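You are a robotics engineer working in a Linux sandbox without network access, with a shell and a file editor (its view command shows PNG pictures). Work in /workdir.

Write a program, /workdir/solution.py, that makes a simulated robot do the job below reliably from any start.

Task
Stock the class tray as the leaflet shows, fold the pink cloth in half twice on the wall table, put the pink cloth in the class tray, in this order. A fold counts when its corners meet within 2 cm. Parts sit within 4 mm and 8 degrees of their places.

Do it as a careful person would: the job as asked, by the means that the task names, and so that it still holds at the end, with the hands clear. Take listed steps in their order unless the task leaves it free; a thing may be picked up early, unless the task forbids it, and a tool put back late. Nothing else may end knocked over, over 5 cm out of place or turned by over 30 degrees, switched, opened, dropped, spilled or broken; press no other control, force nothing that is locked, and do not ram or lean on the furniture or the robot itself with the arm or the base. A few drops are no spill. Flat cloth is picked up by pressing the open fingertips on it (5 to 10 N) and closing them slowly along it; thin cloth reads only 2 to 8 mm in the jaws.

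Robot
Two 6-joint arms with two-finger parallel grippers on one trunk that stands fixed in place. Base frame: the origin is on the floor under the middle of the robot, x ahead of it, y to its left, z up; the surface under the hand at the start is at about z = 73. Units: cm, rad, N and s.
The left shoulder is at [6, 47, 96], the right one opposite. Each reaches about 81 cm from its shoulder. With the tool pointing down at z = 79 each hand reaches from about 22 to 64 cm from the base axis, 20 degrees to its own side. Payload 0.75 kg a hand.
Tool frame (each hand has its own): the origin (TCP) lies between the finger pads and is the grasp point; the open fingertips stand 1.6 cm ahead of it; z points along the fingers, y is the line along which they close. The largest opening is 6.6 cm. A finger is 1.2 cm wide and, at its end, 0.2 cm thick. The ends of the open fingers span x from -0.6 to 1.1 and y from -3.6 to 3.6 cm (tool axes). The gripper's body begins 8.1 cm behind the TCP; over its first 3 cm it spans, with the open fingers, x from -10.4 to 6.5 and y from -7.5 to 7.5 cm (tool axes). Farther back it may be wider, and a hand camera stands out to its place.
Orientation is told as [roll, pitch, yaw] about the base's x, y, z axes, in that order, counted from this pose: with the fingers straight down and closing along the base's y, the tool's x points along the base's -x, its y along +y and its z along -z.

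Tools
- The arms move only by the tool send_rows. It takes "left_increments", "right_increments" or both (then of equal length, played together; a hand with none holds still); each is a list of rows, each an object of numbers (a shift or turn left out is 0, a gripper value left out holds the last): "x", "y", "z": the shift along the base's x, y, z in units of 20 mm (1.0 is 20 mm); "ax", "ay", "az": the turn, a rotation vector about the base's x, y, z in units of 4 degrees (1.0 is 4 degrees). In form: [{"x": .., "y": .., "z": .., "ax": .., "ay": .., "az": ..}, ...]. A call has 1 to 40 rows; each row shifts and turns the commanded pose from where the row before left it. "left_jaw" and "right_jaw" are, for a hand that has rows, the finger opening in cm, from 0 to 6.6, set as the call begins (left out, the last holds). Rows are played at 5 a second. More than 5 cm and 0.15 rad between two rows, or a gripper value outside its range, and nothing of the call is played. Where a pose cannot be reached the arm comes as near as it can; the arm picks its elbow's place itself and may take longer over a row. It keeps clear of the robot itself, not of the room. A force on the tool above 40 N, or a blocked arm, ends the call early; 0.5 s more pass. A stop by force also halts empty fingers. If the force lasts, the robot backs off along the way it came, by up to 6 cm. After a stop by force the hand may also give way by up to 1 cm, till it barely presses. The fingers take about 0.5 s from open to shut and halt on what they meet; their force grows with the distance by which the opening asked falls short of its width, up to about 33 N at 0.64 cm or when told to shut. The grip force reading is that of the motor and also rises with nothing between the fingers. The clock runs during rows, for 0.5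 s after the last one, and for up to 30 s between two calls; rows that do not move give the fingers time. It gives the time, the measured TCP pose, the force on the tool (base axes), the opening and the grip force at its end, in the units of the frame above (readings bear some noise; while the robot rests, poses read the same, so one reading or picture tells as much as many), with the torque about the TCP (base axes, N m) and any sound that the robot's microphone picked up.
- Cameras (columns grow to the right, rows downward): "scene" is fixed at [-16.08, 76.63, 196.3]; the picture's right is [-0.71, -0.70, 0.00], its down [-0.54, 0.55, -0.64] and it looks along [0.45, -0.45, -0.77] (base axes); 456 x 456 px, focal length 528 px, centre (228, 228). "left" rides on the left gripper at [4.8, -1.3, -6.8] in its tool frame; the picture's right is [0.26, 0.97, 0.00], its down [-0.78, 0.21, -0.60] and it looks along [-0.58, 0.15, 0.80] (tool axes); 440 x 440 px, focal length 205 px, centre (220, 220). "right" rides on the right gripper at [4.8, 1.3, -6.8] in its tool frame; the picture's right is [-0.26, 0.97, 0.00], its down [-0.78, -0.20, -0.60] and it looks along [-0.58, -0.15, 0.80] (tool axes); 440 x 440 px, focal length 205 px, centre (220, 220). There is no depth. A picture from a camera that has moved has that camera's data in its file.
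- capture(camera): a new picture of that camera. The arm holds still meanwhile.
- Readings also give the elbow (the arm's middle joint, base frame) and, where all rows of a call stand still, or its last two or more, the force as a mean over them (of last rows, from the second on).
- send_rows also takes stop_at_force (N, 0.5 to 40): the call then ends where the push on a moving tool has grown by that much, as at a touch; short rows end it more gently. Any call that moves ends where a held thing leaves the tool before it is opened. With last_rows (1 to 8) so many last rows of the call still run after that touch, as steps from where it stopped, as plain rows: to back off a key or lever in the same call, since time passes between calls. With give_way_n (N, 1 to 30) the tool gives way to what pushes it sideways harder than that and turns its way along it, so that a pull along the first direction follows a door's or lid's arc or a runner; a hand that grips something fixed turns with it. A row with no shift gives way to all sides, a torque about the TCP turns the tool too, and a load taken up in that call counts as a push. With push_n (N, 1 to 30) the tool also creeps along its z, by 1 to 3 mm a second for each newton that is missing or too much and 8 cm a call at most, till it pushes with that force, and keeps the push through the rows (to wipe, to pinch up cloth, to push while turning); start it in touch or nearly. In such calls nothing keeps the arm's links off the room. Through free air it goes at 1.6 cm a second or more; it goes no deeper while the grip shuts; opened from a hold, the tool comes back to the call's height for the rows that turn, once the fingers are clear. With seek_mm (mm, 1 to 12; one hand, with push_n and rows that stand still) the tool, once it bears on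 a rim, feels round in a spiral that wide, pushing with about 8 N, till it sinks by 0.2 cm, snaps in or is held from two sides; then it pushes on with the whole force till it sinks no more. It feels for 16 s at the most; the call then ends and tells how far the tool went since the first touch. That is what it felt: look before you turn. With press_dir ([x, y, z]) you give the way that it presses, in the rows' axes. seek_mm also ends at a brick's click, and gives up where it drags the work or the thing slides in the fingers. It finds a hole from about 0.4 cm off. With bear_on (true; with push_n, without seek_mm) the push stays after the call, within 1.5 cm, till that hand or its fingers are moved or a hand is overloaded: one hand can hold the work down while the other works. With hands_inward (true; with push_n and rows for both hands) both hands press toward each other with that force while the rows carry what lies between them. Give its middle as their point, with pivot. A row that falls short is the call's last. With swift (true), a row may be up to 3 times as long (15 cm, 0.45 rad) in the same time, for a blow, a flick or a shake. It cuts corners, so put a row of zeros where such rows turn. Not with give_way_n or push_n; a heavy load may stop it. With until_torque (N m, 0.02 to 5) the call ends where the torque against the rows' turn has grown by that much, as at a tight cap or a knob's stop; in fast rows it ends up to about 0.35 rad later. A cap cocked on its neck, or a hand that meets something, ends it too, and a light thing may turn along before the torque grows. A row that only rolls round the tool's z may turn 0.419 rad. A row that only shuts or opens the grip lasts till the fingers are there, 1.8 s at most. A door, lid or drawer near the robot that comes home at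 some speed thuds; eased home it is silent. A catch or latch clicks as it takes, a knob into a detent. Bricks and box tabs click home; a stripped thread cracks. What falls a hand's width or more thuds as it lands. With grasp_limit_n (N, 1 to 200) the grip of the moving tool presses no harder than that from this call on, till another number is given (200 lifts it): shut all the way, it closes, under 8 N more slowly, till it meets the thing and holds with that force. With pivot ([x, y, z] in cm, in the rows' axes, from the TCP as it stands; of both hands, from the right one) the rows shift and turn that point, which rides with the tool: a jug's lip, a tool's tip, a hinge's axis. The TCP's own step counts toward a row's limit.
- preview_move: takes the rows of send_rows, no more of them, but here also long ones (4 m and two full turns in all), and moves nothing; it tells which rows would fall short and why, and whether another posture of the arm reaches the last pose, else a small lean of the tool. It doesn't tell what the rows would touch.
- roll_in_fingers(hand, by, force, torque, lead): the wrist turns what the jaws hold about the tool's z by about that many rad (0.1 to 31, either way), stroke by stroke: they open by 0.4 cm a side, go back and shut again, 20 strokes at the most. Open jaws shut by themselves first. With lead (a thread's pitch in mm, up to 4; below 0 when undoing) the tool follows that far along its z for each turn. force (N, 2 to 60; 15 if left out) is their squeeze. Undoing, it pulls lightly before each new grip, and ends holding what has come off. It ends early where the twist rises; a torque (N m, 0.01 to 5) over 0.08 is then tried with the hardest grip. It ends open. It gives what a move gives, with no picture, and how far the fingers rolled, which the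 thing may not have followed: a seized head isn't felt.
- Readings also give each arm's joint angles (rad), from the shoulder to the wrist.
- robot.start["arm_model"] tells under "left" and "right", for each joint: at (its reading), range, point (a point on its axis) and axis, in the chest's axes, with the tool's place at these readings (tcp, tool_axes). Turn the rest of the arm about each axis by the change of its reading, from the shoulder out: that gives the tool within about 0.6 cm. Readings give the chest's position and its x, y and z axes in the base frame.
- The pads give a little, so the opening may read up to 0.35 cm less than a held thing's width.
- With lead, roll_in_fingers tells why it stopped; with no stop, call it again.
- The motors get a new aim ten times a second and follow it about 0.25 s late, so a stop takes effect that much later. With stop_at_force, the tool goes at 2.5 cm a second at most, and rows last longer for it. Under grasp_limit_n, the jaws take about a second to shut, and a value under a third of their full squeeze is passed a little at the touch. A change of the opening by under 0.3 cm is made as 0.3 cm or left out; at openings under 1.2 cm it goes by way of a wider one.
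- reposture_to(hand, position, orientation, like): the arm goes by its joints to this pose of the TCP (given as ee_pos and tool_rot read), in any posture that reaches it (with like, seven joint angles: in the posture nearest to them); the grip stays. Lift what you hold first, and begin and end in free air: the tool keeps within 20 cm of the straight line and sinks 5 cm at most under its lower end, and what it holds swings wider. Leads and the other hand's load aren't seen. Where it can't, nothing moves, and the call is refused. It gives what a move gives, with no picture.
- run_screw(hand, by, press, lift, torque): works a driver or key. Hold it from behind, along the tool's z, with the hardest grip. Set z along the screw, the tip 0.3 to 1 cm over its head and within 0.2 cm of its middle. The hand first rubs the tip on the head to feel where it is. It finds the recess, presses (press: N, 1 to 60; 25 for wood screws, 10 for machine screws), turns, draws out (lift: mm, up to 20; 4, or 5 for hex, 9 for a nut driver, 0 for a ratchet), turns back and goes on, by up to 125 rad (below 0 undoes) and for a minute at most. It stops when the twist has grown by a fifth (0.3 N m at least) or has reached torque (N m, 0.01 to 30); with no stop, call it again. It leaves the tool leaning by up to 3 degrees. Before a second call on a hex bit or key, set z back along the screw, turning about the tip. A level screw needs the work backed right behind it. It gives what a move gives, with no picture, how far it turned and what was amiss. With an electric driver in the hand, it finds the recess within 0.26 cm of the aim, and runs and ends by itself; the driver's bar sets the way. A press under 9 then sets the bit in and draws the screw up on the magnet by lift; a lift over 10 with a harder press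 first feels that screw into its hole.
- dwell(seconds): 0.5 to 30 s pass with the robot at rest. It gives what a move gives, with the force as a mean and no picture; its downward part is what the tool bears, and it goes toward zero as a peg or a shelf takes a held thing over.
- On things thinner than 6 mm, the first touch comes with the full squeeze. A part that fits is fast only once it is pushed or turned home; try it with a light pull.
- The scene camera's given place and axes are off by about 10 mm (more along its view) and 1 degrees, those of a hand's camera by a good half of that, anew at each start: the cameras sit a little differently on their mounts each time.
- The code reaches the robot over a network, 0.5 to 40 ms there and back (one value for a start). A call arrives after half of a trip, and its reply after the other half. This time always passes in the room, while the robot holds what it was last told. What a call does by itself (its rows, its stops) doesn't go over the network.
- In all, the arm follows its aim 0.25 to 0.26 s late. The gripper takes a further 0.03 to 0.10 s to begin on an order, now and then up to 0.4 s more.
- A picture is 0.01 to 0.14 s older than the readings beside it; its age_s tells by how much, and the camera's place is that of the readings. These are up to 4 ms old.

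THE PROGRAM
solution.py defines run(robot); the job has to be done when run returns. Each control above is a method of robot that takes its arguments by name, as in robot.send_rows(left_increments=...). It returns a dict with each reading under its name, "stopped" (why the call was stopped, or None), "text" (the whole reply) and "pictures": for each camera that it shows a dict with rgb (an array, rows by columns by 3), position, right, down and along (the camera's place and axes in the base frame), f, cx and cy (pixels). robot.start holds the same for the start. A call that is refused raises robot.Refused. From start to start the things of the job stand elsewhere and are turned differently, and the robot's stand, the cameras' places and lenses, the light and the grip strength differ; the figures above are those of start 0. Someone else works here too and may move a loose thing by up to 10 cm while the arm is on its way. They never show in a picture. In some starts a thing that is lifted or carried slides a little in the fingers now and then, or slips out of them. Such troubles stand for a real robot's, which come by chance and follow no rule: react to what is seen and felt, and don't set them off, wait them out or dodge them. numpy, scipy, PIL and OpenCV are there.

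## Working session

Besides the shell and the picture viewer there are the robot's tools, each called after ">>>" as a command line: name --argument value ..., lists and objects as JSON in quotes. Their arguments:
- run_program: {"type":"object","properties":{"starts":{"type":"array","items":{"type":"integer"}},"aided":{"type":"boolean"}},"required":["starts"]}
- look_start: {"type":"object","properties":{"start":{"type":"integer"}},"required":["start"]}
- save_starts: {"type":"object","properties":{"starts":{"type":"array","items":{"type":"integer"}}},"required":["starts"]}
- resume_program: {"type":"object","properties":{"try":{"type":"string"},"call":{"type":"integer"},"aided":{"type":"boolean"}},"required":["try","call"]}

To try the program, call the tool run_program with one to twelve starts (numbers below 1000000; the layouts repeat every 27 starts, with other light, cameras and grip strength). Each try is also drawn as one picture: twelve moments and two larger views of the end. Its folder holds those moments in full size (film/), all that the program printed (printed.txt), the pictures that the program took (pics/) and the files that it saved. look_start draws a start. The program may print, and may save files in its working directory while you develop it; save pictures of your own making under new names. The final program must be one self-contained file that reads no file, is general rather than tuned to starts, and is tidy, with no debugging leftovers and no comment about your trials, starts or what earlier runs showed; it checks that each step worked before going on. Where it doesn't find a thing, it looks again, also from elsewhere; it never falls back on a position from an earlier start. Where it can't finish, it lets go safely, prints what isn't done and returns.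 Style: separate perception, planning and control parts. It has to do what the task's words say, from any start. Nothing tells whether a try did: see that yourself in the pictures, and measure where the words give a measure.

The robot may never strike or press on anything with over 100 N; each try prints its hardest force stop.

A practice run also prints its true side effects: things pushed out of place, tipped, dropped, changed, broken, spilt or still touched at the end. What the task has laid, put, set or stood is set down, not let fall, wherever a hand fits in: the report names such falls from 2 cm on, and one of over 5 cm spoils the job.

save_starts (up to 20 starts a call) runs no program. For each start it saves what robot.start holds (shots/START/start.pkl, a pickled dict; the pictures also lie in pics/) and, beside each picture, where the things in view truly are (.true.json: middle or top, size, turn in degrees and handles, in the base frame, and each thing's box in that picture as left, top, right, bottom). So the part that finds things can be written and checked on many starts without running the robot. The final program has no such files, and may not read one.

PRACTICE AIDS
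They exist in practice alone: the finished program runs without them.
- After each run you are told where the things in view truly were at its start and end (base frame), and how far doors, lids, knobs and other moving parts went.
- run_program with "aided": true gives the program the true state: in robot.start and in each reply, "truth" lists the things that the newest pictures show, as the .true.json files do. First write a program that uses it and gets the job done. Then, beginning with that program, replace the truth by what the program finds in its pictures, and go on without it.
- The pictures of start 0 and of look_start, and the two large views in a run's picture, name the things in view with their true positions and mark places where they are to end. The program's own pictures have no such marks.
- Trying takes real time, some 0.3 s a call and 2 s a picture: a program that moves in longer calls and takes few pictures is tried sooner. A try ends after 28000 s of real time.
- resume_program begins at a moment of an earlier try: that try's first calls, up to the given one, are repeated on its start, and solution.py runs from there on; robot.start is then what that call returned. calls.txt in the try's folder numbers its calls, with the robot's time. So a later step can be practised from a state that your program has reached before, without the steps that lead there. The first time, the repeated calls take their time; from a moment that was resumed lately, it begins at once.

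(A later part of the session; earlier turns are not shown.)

View /workdir/v/m.png

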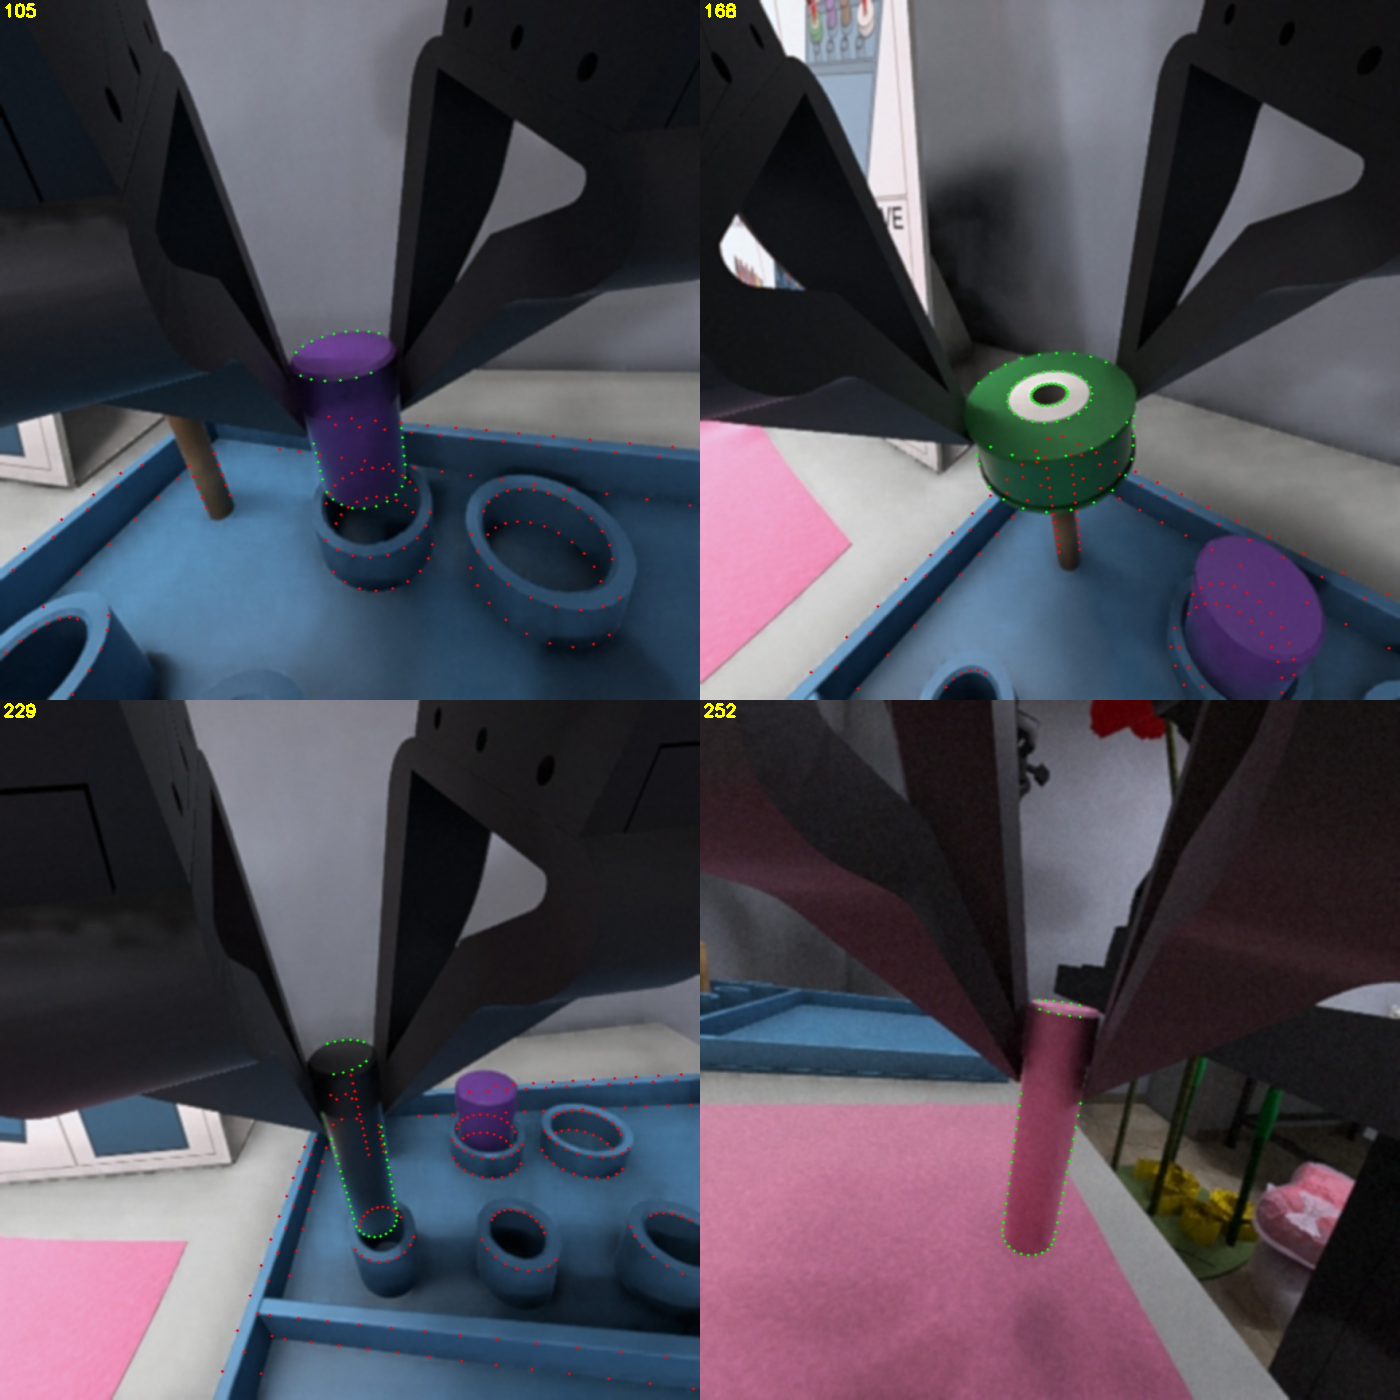

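```bash
cd /workdir && wc -l src/*.py exp/*.py && cat build.py && cat src/a_head.py src/b_view.py
```

```text
   205 src/a_head.py
   168 src/b_view.py
   127 src/c_cloth.py
   301 src/d_parts.py
   187 src/e_room.py
   208 src/h_plan.py
   197 src/m_arm.py
    94 src/p_job.py
   132 src/q_stock.py
    45 exp/cl.py
    42 exp/cl2.py
    26 exp/collect.py
    13 exp/collect2.py
    61 exp/common.py
    42 exp/dbg.py
    35 exp/f1.py
    59 exp/fold1.py
    89 exp/fold2.py
    62 exp/fold3.py
    24 exp/fold4.py
    58 exp/fold5.py
    53 exp/fold6.py
    59 exp/fold7.py
    57 exp/h.py
    35 exp/p10.py
    18 exp/p11.py
    57 exp/p12.py
    28 exp/p13.py
    30 exp/p14.py
    34 exp/p15.py
    11 exp/p16.py
    10 exp/p17.py
    39 exp/p18.py
    40 exp/p19.py
    25 exp/p2.py
    36 exp/p20.py
    36 exp/p20_good.py
    17 exp/p3.py
    48 exp/p4.py
    30 exp/p5.py
    25 exp/p6.py
    47 exp/p7.py
    27 exp/p8.py
    16 exp/p9.py
     5 exp/s1.py
  2958 total
import sys,glob
parts=sorted(glob.glob('/workdir/src/[a-w]_*.py'))
txt=''.join(open(p).read() for p in parts)
open('/workdir/lib.py','w').write(txt)
for e in sys.argv[1:]: txt+=open(e).read()
open('/workdir/solution.py','w').write(txt.rstrip()+'\n')

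# undefined-name check
import symtable, builtins
_src=open('solution.py').read();_t=symtable.symtable(_src,'solution.py','exec')
_def={s.get_name() for s in _t.get_symbols() if s.is_assigned() or s.is_imported() or s.is_namespace()}|set(dir(builtins))
_used=set()
def _walk(t):
    for s in t.get_symbols():
        if s.is_referenced() and (s.is_global() or t is _t):
            _used.add(s.get_name())
            if s.get_name() not in _def: print('UNDEFINED',s.get_name(),'in',t.get_name())
    for c in t.get_children(): _walk(c)
_walk(_t)
if '-u' in sys.argv or len(sys.argv)==1: print('unused:',sorted(_def-set(dir(builtins))-_used))
"""Stock the class tray as the leaflet shows, fold the pink cloth twice and lay it in the tray.

Units are cm and rad in the robot's base frame. The file has five parts: geometry, perception,
planning, control and the job itself.
"""
from collections import namedtuple
from copy import copy
from dataclasses import dataclass, field, replace
from functools import lru_cache
from itertools import product
from math import acos, atan2, ceil, cos, degrees, hypot, pi, radians, sin

import cv2
import numpy as np
from numpy.linalg import norm
from scipy.ndimage import map_coordinates
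from scipy.optimize import least_squares, linear_sum_assignment
from scipy.spatial.transform import Rotation

TABLE_Z = 73.0
UP = np.array([0.0, 0.0, 1.0])


class Trouble(Exception):
    """A step did not work."""


# ======================================================================================
# Geometry
# ======================================================================================

def rot(vector):
    return cv2.Rodrigues(np.asarray(vector, float))[0]


def rot_vector(matrix):
    return Rotation.from_matrix(matrix).as_rotvec()


def rot_y(angle):
    return np.array([[cos(angle), 0, sin(angle)], [0, 1, 0], [-sin(angle), 0, cos(angle)]])


def rot_z(angle):
    return np.array([[cos(angle), -sin(angle), 0], [sin(angle), cos(angle), 0], [0, 0, 1]])


def unit(vectors):
    return vectors / np.maximum(norm(vectors, axis=-1, keepdims=True), 1e-9)


def wrap(angle):
    return (angle + pi) % (2 * pi) - pi


def heading(angle):
    return np.array([cos(angle), sin(angle), 0.0])


def bearing(vector):
    return atan2(vector[1], vector[0])


def angle_between(a, b):
    return acos(np.clip(unit(a) @ unit(b), -1, 1))


class Pose:
    """A place p with axes R (columns). `a @ b` chains poses, `a(points)` maps points."""

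    def __init__(self, p, R=np.eye(3)):
        self.p, self.R = np.array(p, float), np.array(R, float)

    def __matmul__(self, other):
        return Pose(self(other.p), self.R @ other.R)

    def __call__(self, points):
        return np.asarray(points, float) @ self.R.T + self.p

    def local(self, points):
        return (np.asarray(points, float) - self.p) @ self.R

    def inverse(self):
        return Pose(-self.p @ self.R, self.R.T)

    def shifted(self, shift):
        return Pose(self.p + shift, self.R)

    def turned(self, vector, about=None):
        about = self.p if about is None else about
        turn = rot(vector)
        return Pose(about + turn @ (self.p - about), turn @ self.R)

    def toward(self, other, share):
        turn = rot(rot_vector(other.R @ self.R.T) * share)
        return Pose(self.p + (other.p - self.p) * share, turn @ self.R)

    def gap(self, other):
        return norm(other.p - self.p), norm(rot_vector(other.R @ self.R.T))


def tool_axes(azimuth, lean=0.0, roll=0.0):
    """Fingers down, leaning outward by `lean` toward `azimuth` and rolled about themselves."""
    return rot_z(azimuth) @ rot_y(pi - lean) @ rot_z(-roll)


class Kinematics:
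    """One arm: waist, shoulder, elbow and a three-joint wrist."""

    UPPER_ARM, FOREARM, HAND = (5.955, 30.0), 30.0, 19.97
    LOW = np.array([-3.0, -1.78, 0.06, -3.0, -1.8, -3.0])
    HIGH = np.array([3.0, 1.2, 3.07, 3.0, 2.16, 3.0])

    def __init__(self, side):
        self.sign = 1 if side == "right" else -1
        self.shoulder = np.array([6.0, -47.0 * self.sign, 96.0])

    def joints(self, q):
        """The elbow, the wrist and the tool's pose."""
        upper = rot_z(self.sign * q[0]) @ rot_y(q[1])
        lower = upper @ rot_y(q[2])
        hand = lower @ rot_z(self.sign * q[3]) @ rot_y(q[4]) @ rot_z(self.sign * q[5])
        elbow = self.shoulder + upper @ [self.UPPER_ARM[0], 0, self.UPPER_ARM[1]]
        wrist = elbow + lower[:, 2] * self.FOREARM
        return elbow, wrist, Pose(wrist + hand[:, 2] * self.HAND, hand)

    def forward(self, q):
        return self.joints(q)[2]

    def wrist_range(self, pose):
        return norm(pose.p - self.HAND * pose.R[:, 2] - self.shoulder)

    def inverse(self, pose, near=None):
        """The elbow-up joint angles of a pose; beyond reach, those of the stretched arm."""
        w = pose.p - self.HAND * pose.R[:, 2] - self.shoulder
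        upper, bend = hypot(*self.UPPER_ARM), atan2(*self.UPPER_ARM)
        span = np.clip(norm(w), 5.0, upper + self.FOREARM - 1e-3)
        inner = acos((upper ** 2 + span ** 2 - self.FOREARM ** 2) / (2 * upper * span))
        q1 = atan2(hypot(w[0], w[1]), w[2]) - inner - bend
        q2 = acos((span ** 2 - upper ** 2 - self.FOREARM ** 2) / (2 * upper * self.FOREARM)) + bend
        m = (rot_z(bearing(w)) @ rot_y(q1 + q2)).T @ pose.R
        q3, q4, q5 = atan2(m[1, 2], m[0, 2]), acos(np.clip(m[2, 2], -1, 1)), atan2(m[2, 1], -m[2, 0])
        signs = np.array([self.sign, 1, 1, self.sign, 1, self.sign])
        both = signs * wrap(np.array([[bearing(w), q1, q2, q3, q4, q5],
                                      [bearing(w), q1, q2, q3 + pi, -q4, q5 + pi]]))
        if near is None:
            return both[0]
        return both[np.argmin(norm(both - near, axis=1))]

    def reaches(self, pose, spare=1.0):
        q = self.inverse(pose)
        within = (q > self.LOW).all() and (q < self.HIGH).all()
        return within and self.wrist_range(pose) < hypot(*self.UPPER_ARM) + self.FOREARM - spare

    def weight_torques(self, q):
        """Rough torques (N m) of the arm's own weight about the shoulder and the elbow."""
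        elbow, wrist, tool = self.joints(q)
        out = heading(self.sign * q[0])
        masses = ((0.7 * elbow + 0.3 * self.shoulder, 0.8), (0.35 * elbow + 0.65 * wrist, 0.73),
                  (0.55 * wrist + 0.45 * tool.p, 0.72))
        return np.array([sum(0.0981 * m * (p - joint) @ out for p, m in masses[first:])
                         for first, joint in enumerate((self.shoulder, elbow))])


class Box:
    def __init__(self, pose, low, high):
        self.pose = Pose(pose((np.array(low) + high) / 2), pose.R)
        self.half = (np.array(high) - low) / 2
        self.centre, self.size = self.pose.p, norm(self.half)

    def distance(self, points):
        beyond = abs(self.pose.local(points)) - self.half
        return norm(np.maximum(beyond, 0), axis=-1) + np.minimum(beyond.max(-1), 0)


class Cylinder:
    def __init__(self, base, axis, radius, low, high, bore=-9.0):
        self.centre, self.axis, self.half = base + axis * (low + high) / 2, axis, (high - low) / 2
        self.radius, self.bore, self.size = radius, bore, hypot(radius, self.half)

    def distance(self, points):
        offsets = points - self.centre
        along = offsets @ self.axis
        off_axis = np.sqrt(np.maximum((offsets ** 2).sum(-1) - along ** 2, 0))
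        side, end = np.maximum(off_axis - self.radius, self.bore - off_axis), abs(along) - self.half
        return np.hypot(np.maximum(side, 0), np.maximum(end, 0)) + np.minimum(np.maximum(side, end), 0)


def circle(count):
    angles = np.arange(count) * 2 * pi / count
    return np.c_[np.cos(angles), np.sin(angles), np.zeros(count)]


def across(axis):
    """Two directions square to the axis and to each other."""
    first = unit(np.cross(axis, [1, 0, 0] if abs(axis[0]) < 0.7 else [0, 1, 0]))
    return np.array([first, np.cross(axis, first)])


def inset(points, corners):
    """How far points lie inside the anticlockwise corners."""
    inward = np.cross(UP, unit(np.roll(corners, -1, 0) - corners))
    return ((points[:, None] - corners) * inward).sum(2).min(1)


# ======================================================================================
# Perception: pictures, edges and the hand cameras
# ======================================================================================

class View:
    """A picture with the camera's pose (axes: right, down, along) and the pixels that can be used."""

    def __init__(self, picture, gains=1.0):
        self.rgb = cv2.GaussianBlur(picture["rgb"].astype(np.float32), (0, 0), 0.7) * np.float32(gains)
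        self.camera = Pose(picture["position"], np.c_[picture["right"], picture["down"], picture["along"]])
        self.f = picture["f"]
        self.centre = np.array([picture["cx"], picture["cy"]]) - 0.5
        self.free = np.zeros(self.rgb.shape[:2], np.uint8)
        self.free[3:-3, 3:-3] = 1
        self.q = self.tool = None

    def project(self, points):
        local = self.camera.local(points)
        return local[..., :2] / np.maximum(local[..., 2:], 0.05) * self.f + self.centre

    def rays(self, pixels):
        flat = (np.asarray(pixels, float) - self.centre) / self.f
        return np.concatenate([flat, np.ones_like(flat[..., :1])], -1) @ self.camera.R.T

    def on_level(self, pixels, z):
        rays = self.rays(pixels)
        return self.camera.p + rays * ((z - self.camera.p[2]) / np.minimum(rays[..., 2:], -0.02))

    def sample(self, pixels, image=None, method=cv2.INTER_LINEAR):
        image = self.rgb if image is None else image
        grid = np.clip(pixels, -9, 999).astype(np.float32)
        if grid.size == 0:
            return np.zeros(grid.shape[:-1] + image.shape[2:], image.dtype)
        values = cv2.remap(image, grid.reshape(-1, grid.shape[-2], 2), None, method, borderMode=cv2.BORDER_REPLICATE)
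        return values.reshape(grid.shape[:-1] + image.shape[2:])

    def sees(self, pixels):
        return self.sample(pixels, self.free, cv2.INTER_NEAREST) > 0

    def hide(self, points):
        """Leave out the pixels within the outline of these points."""
        if self.camera.local(points)[:, 2].min() > 0.5:
            cv2.fillConvexPoly(self.free, cv2.convexHull(self.project(points).astype(np.int32)), 0)

    def without(self, parts):
        view = copy(self)
        view.free = self.free.copy()
        for part in parts:
            view.hide(part.hull(0.25))
        return view

    def normals(self, points, tangents, toward):
        """Pixels of edge points and the edges' normals in the picture, on the side of `toward`."""
        pixels = self.project(points)
        along = unit(self.project(points + 0.01 * tangents) - pixels)
        normals = np.c_[-along[:, 1], along[:, 0]]
        side = ((self.project(points + 0.01 * toward) - pixels) * normals).sum(1, keepdims=True)
        return pixels, np.where(side < 0, -normals, normals)

    def profiles(self, pixels, normals, reach, image=None):
        """The picture along each normal, at half-pixel steps from -reach - 1 to reach + 1."""
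        steps = np.arange(-reach - 1, reach + 1.01, 0.5)
        line = pixels[:, None] + normals[:, None] * steps[:, None]
        beside = (normals[:, ::-1] * [-1, 1])[:, None]
        return sum(self.sample(line + k * beside, image) for k in (-1, 0, 1)) / 3

    def slopes(self, points, normals):
        """How many pixels each point moves along its normal for each cm that it shifts."""
        local = self.camera.local(points)
        depth = np.maximum(local[:, 2:], 0.5)
        inward = -(normals * local[:, :2]).sum(1, keepdims=True) / depth
        return np.c_[normals, inward] * self.f / depth @ self.camera.R.T


def rises(profiles):
    return profiles[:, 2:] - profiles[:, :-2]


def peaks(scores, spread=None):
    """Offset (pixels) and height of the peak in each row of scores; `spread` favours near ones."""
    steps = (np.arange(scores.shape[1]) - (scores.shape[1] - 1) / 2) / 2
    weighted = scores if spread is None else scores * np.exp(-0.5 * (steps / spread) ** 2)
    best = np.argmax(weighted[:, 1:-1], 1) + 1
    before, at, after = (scores[np.arange(len(best)), best + k] for k in (-1, 0, 1))
    between = np.clip(0.5 * (before - after) / np.minimum(before - 2 * at + after, -1e-6), -1, 1)
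    return steps[best] + 0.5 * between, at


def robust_step(slopes, misses, weights, scale, stiffness, pull):
    """The parameter step that explains the misses, with outliers damped and a spring toward `pull`."""
    step, spring = np.zeros(slopes.shape[1]), np.diag(np.square(stiffness))
    for width in (4 * scale, 2 * scale, scale, scale):
        w = weights / (1 + ((misses - slopes @ step) / width) ** 2)
        step = np.linalg.solve(slopes.T @ (slopes * w[:, None]) + spring, slopes.T @ (w * misses) + spring @ pull)
    return step


def chroma(rgb):
    """Log ratios of red and of blue to green; they change little with the light's strength."""
    logs = np.log(rgb + np.float32(6))
    return logs[..., 0] - logs[..., 1], logs[..., 2] - logs[..., 1]


class HandCamera:
    """Knows where one hand's camera truly sits, from the sight of its own fingers."""

    FAR_EDGE, NEAR_EDGE = np.array([-0.352, 0.094, -1.0]), np.array([0.21, 0.413, -1.0])

    def __init__(self, kinematics):
        self.kinematics = kinematics
        self.told = self.mount = None
        self.gains = np.ones(3)

    @staticmethod
    def tip_corners(side, width):
        return (np.array([-0.192, side * (width / 2 + 0.01), 1.615]),
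                np.array([0.775, side * (width / 2 + 0.01), 1.605]),
                np.array([0.775, side * (width / 2 + 0.236), 1.605]))

    def finger_edges(self, width):
        edges = []
        for side in (1, -1):
            far, inner, outer = self.tip_corners(side, width)
            far_edge, near_edge = self.FAR_EDGE * [1, side, 1], self.NEAR_EDGE * [1, side, 1]
            edges += [(far + t * far_edge, far_edge, [-1, 0, 0]) for t in np.linspace(0.3, 4.5, 12)]
            edges += [(outer + t * near_edge, near_edge, [1, 0, 0]) for t in np.linspace(0.3, 2.0, 8)]
            edges += [(far + t * (inner - far), inner - far, [0, 0, 1]) for t in np.linspace(0.25, 0.75, 4)]
        return [np.array(column, float) for column in zip(*edges)]

    def find_mount(self, pictures, tools, width):
        """Fit the mount to the outline of the open fingers in pictures taken at the read tool poses."""
        views = [View(picture) for picture in pictures]
        mounts = [tool.inverse() @ view.camera for tool, view in zip(tools, views)]
        self.told = Pose(np.mean([m.p for m in mounts], 0), Rotation.from_matrix([m.R for m in mounts]).mean().as_matrix())
        view = views[0]
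        brightness = np.median([v.rgb.mean(2) for v in views], 0).astype(np.float32)
        points, tangents, outward = self.finger_edges(width)
        error = np.zeros(6)
        for reach in (30, 30, 20, 12, 7, 4, 2, 2):
            view.camera = Pose(self.told.p + error[:3], rot(error[3:]) @ self.told.R)
            pixels, normals = view.normals(points, tangents, outward)
            misses, strength = peaks(rises(view.profiles(pixels, normals, reach, brightness)))
            slopes = -view.slopes(points, normals)
            slopes = np.c_[slopes, np.cross(points - view.camera.p, slopes)]
            weights = np.clip((strength - 5) / 15, 0, 1) * view.sees(pixels)
            error += robust_step(slopes, misses, weights, max(0.3, reach / 3), [0.5] * 3 + [60] * 3, -error)
        self.mount = Pose(self.told.p + error[:3], rot(error[3:]) @ self.told.R)
        return np.median(abs(misses)) < 0.6

    def view(self, picture, q, offsets, width):
        view = View(picture, self.gains)
        view.q = self.kinematics.inverse(view.camera @ self.told.inverse(), q)
        self.place(view, offsets)
        hidden = np.zeros_like(view.free)
        for side in (1, -1):
            far, inner, outer = self.tip_corners(side, width)
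            flip = np.array([1, side, 1])
            bulge = outer + flip * np.array([[0.9, 1.8, -4.2], [1.3, 3.6, -4.6], [1.2, 5.5, -5.5], [-1.5, 5.5, -8.0]])
            outline = np.vstack([far, inner, outer, far + 9.5 * flip * self.FAR_EDGE, inner + [1.0, 0, -5.0], bulge])
            cv2.fillConvexPoly(hidden, cv2.convexHull(view.project(view.tool(outline)).astype(np.int32)), 1)
        view.free &= 1 - cv2.dilate(hidden, np.ones((7, 7), np.uint8))
        return view

    def place(self, view, offsets):
        view.tool = self.kinematics.forward(view.q + offsets)
        view.camera = view.tool @ self.mount
```

```bash
cd /workdir && cat src/m_arm.py src/p_job.py
```

```text
# ======================================================================================
# Control
# ======================================================================================

TOOL_DOWN = np.diag([-1.0, 1.0, -1.0])
ROW_SHIFT, ROW_TURN = 2.0, radians(4.0)


class Lag:
    """How far each soft joint trails its command, learnt while the arm works."""

    FRICTION = np.radians([0.15, 0.6, 0.3, 0.25, 0.3, 0.3])
    PER_TORQUE = np.radians([0.0, 0.06, 0.04, 0.0, 0.0, 0.0])
    SAG = np.radians([0.0, -0.13, -0.12, 0.0, 0.0, 0.0])

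    def __init__(self, kinematics):
        self.kinematics = kinematics
        prior = np.stack([np.zeros(6), self.SAG, self.FRICTION, self.PER_TORQUE], 1)
        self.normal = np.tile(np.diag([0.1, 10.0, 0.5, 30.0]), (6, 1, 1))
        self.moment = np.einsum("jab,jb->ja", self.normal, prior)
        self.weights = prior

    def features(self, q, way):
        load = np.r_[0, self.kinematics.weight_torques(q), 0, 0, 0]
        return np.stack([np.ones(6), load, way, way * abs(load)], 1)

    def expected(self, q, way):
        return (self.features(q, way) * self.weights).sum(1)

    def learn(self, q, way, lag, moved):
        x = self.features(q, way) * moved[:, None]
        self.normal += x[:, :, None] * x[:, None, :]
        self.moment += x * lag[:, None]
        self.weights = np.linalg.solve(self.normal, self.moment[..., None])[..., 0]


class Arm:
    """Moves one hand to true poses, allowing for joint friction and joint offsets."""

    FINEST = np.radians([0.012, 0.012, 0.02, 0.05, 0.04, 0.15])

    def __init__(self, robot, side):
        self.robot, self.side = robot, side
        self.kinematics = Kinematics(side)
        self.camera = HandCamera(self.kinematics)
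        self.lag = Lag(self.kinematics)
        self.offsets = np.zeros(6)
        self.way, self.turned_at = np.zeros(6), np.zeros(6)
        self.q = np.array(robot.start[side + "_joint angles"])[[0, 1, 3, 4, 5, 6]]
        self.take(robot.start)
        self.aim = self.q.copy()
        self.aim_known = False

    def take(self, reply):
        turn = Rotation.from_euler("xyz", reply[self.side + "_tool_rot"]).as_matrix()
        self.read = Pose(reply[self.side + "_ee_pos"], turn @ TOOL_DOWN)
        self.q = self.kinematics.inverse(self.read, self.q)
        self.width = reply[self.side + "_width"]
        self.force = np.array(reply[self.side + "_contact_force"])
        self.reply = reply

    @property
    def pose(self):
        return self.kinematics.forward(self.q + self.offsets)

    def angles(self, pose, near=None):
        """The joint readings at which the tool truly has this pose."""
        return self.kinematics.inverse(pose, (self.q if near is None else near) + self.offsets) - self.offsets

    def jump(self, pose):
        """Go to a pose through free air by the joints; the command is exactly known afterwards."""
        q = self.kinematics.inverse(pose) - self.offsets
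        self.way = np.sign(q - self.q)
        aim = q + self.lag.expected(q, self.way)
        goal = self.kinematics.forward(aim)
        orientation = Rotation.from_matrix(goal.R @ TOOL_DOWN).as_euler("xyz")
        self.take(self.robot.reposture_to(hand=self.side, position=goal.p.tolist(), orientation=orientation.tolist(),
                                          like=np.insert(aim, 2, 0.0).tolist()))
        self.aim, self.aim_known = aim, True

    def trace(self, poses, step):
        """Joint angles along straight lines through the poses, easing out at the end."""
        here, q, angles = self.pose, self.q, []
        for pose in poses:
            shift, turn = here.gap(pose)
            count = max(1, ceil(shift / step), ceil(turn / (0.035 * step)))
            for share in np.arange(1, count + 1) / count:
                q = self.angles(here.toward(pose, share), q)
                angles.append(q)
            here = pose
        before = angles[-2] if len(angles) > 1 else self.q
        if abs(q - before).max() > 0.02:
            angles.insert(-1, 0.25 * before + 0.75 * q)
        return angles

    def aims(self, angles):
        """Commands that lead each joint by its friction in the way that it turns."""
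        aims, last, self.turned_at = [], self.q, self.q
        for q in angles:
            turning = abs(q - last) > radians(0.1)
            way = np.where(turning, np.sign(q - last), self.way)
            self.turned_at = np.where(way != self.way, last, self.turned_at)
            self.way, last = way, np.where(turning, q, last)
            aims.append(q + self.lag.expected(q, self.way))
        return aims

    def rows(self, aims):
        rows, here = [], self.kinematics.forward(self.aim)
        for aim in aims:
            pose = self.kinematics.forward(aim)
            shift, turn = here.gap(pose)
            count = max(1, ceil(shift / 4.8), ceil(turn / 0.145))
            values = np.r_[(pose.p - here.p) / ROW_SHIFT, rot_vector(pose.R @ here.R.T) / ROW_TURN] / count
            rows += [dict(zip(("x", "y", "z", "ax", "ay", "az"), values.tolist()))] * count
            here = pose
        self.aim = aims[-1]
        return rows

    def send(self, rows, jaw=None, **options):
        for first in range(0, len(rows), 40):
            call = {self.side + "_increments": rows[first:first + 40], **options}
            if jaw is not None:
                call[self.side + "_jaw"] = float(jaw)
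            self.take(self.robot.send_rows(**call))
            if self.reply["stopped"]:
                self.guess_aim(0.0)
                return False
        return True

    def guess_aim(self, friction=1.0):
        """Reckon the command from the readings after a call has changed it by itself."""
        self.aim = self.q + friction * self.lag.expected(self.q, self.way)
        self.aim_known = False

    def review(self):
        """Learn from the joints that have just slid: their lag if the command is known, else the command."""
        slid = (self.q - self.turned_at) * self.way
        if self.aim_known:
            self.lag.learn(self.q, self.way, self.aim - self.q, slid > radians(1.0))
        else:
            self.aim = np.where(slid > radians(0.6), self.q + self.lag.expected(self.q, self.way), self.aim)

    def move(self, *poses, step=3.0, jaw=None):
        done = self.send(self.rows(self.aims(self.trace(poses, step))), jaw)
        if done:
            self.review()
        return done

    def settle(self, pose, tolerance=0.03, tries=4, point=np.zeros(3)):
        """Nudge each joint across its friction until a point of the tool is where the pose has it."""
        for _ in range(tries):
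            if norm(self.pose(point) - pose(point)) < tolerance:
                break
            miss = self.angles(pose) - self.q
            miss *= abs(miss) > self.FINEST
            way = np.where(miss != 0, np.sign(miss), self.way)
            aim = self.aim + miss + 0.85 * (self.lag.expected(self.q, way) - self.lag.expected(self.q, self.way))
            self.way = way
            if not self.send(self.rows([aim]) + [{}]):
                return False
        return True

    def jaws(self, width, rows=2, **options):
        self.send([{}] * rows, width, **options)
        return self.width

    def picture(self):
        return self.robot.capture(camera=self.side)["pictures"][self.side]

    def look(self):
        return self.camera.view(self.picture(), self.q, self.offsets, self.width)


def move_together(arms, paths, **options):
    """Move both hands along paths with equally many close poses."""
    rows = []
    for arm, path in zip(arms, paths):
        angles = [arm.q]
        for pose in path:
            angles.append(arm.angles(pose, angles[-1]))
        rows.append(arm.rows(arm.aims(angles[1:])))
    count = max(map(len, rows))
    rows = [r + [{}] * (count - len(r)) for r in rows]
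    for first in range(0, count, 40):
        reply = arms[0].robot.send_rows(**{arm.side + "_increments": r[first:first + 40] for arm, r in zip(arms, rows)},
                                        **options)
        for arm in arms:
            arm.take(reply)
            if reply["stopped"]:
                arm.guess_aim(0.0)
        if reply["stopped"]:
            return False
    for arm in arms:
        arm.review()
    return True


# ======================================================================================
# The job: getting to know the room
# ======================================================================================

# Looks for the left hand: x, y, z, then turn from the radial direction, lean and roll in degrees.
CLOTH_LOOKS = [(32, 14, 100, 0, 0, 20), (36, 4, 102, 0, 10, 55), (42, -2, 100, 0, 25, 20), (45, 0, 96, 35, 25, -35),
               (40, 8, 90, -30, 10, 70), (38, 12, 90, 0, -10, -20), (28, 20, 88, 0, 25, 0)]
PART_LOOKS = [(35, 30, 95, 15, -15, 0), (35, 48, 95, -17, -15, 0), (44, 54, 94, -25, -20, 0), (44, 39, 94, -3, -20, 0),
              (44, 24, 94, 16, -20, 0), (54, 24, 94, 10, -5, 0), (54, 39, 94, -5, -5, 0), (54, 54, 94, -23, -5, 0),
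              (60, 50, 92, -18, 10, 0), (60, 34, 92, -2, 10, 0)]
TRAY_LOOKS = [(36, 32, 100, 0, 0, 15), (48, 32, 98, 0, -10, 25)]
PARKING = (36, 42, 98, 0, 0, 0)


def look_pose(arm, x, y, z, turn, lean, roll):
    """A pose given for the left hand; the right one takes its mirror image."""
    side = -arm.kinematics.sign
    place = np.array([x, side * y, z])
    azimuth = bearing(place - arm.kinematics.shoulder) + side * radians(turn)
    return Pose(place, tool_axes(azimuth, radians(lean), side * radians(roll)))


class Station:
    """The two arms and what they know of the room."""

    def __init__(self, robot):
        self.robot = robot
        self.left, self.right = self.arms = Arm(robot, "left"), Arm(robot, "right")
        self.room = None

    def travel(self, arm, goal, load=None, jaw=None):
        """Go through free air to above the goal, once the other hand is out of the way."""
        for other in self.arms:
            if other is not arm and norm(other.pose.p - goal.p) < 40 and abs(other.pose.p[1]) < 25:
                self.park(other)
        route = plan_route(arm.kinematics, self.room, arm.pose, goal, load) if self.room else [goal]
        if jaw is not None and route[0].p[2] > arm.pose.p[2] + 0.5 and not arm.move(route[0]):
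            raise Trouble(f"the {arm.side} hand met something")
        if not arm.move(*route, step=3.5 if load else 4.5, jaw=jaw):
            raise Trouble(f"the {arm.side} hand was stopped on its way")

    def park(self, arm):
        self.travel(arm, look_pose(arm, *PARKING))

    def looks(self, arm, places):
        views = []
        for place in places:
            self.travel(arm, look_pose(arm, *place), jaw=6.6)
            views.append(arm.look())
        return views

    def calibrate(self, arm):
        """Find the hand camera's mount and the arm's joint offsets; gives the views and the cloth's corners."""
        shots = []
        for place in CLOTH_LOOKS:
            self.travel(arm, look_pose(arm, *place), jaw=6.6)
            shots.append((arm.picture(), arm.read, arm.q))
        self.park(arm)
        camera = arm.camera
        camera.find_mount([shot[0] for shot in shots], [shot[1] for shot in shots], arm.width)
        camera.gains = table_gains([camera.view(picture, q, arm.offsets, arm.width) for picture, _, q in shots])
        views = [camera.view(picture, q, arm.offsets, arm.width) for picture, _, q in shots]
        arm.offsets, corners, _ = find_offsets(camera, views)
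        return views, corners

    def get_to_know_room(self):
        for arm in self.arms:
            arm.jump(look_pose(arm, *PARKING))
        views, corners = map(list, zip(*[self.calibrate(arm) for arm in self.arms]))
        corners[1] = min((np.roll(corners[1], k, 0) for k in range(4)), key=lambda c: norm(c - corners[0]))
        turns = waist_offsets([arm.kinematics.shoulder for arm in self.arms], corners)
        for arm, turn, own in zip(self.arms, turns, views):
            arm.offsets[0] = turn * arm.kinematics.sign
            for view in own:
                arm.camera.place(view, arm.offsets)
        cloth_views = views[0] + views[1]
        tray_views = self.looks(self.right, TRAY_LOOKS)
        part_views = self.looks(self.left, PART_LOOKS) + views[0]
        low, high = find_table(part_views)
        self.room = room = Room(low, high, find_board(part_views, low, high), find_leaflet(cloth_views + part_views[:7], low, high))
        room.tray = find_tray(tray_views, low, high)
        room.cloth = find_cloth(cloth_views, 0.0)
        room.spots = flat_spots(cloth_views, room.cloth)
        self.search(leaflet_parts(), part_views, low + [0, 55, 0], high)

    def search(self, parts, views, low, high):
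        floors = (TABLE_Z, TABLE_Z + BOARD_TOP)
        maps = {kind: likely_places(views, kind, low - 1, high + 1, floors) for kind in {part.kind for part in parts}}
        for part in parts:
            found = find_part(part, maps[part.kind], views)
            if found:
                self.room.parts[part.colour] = found
```

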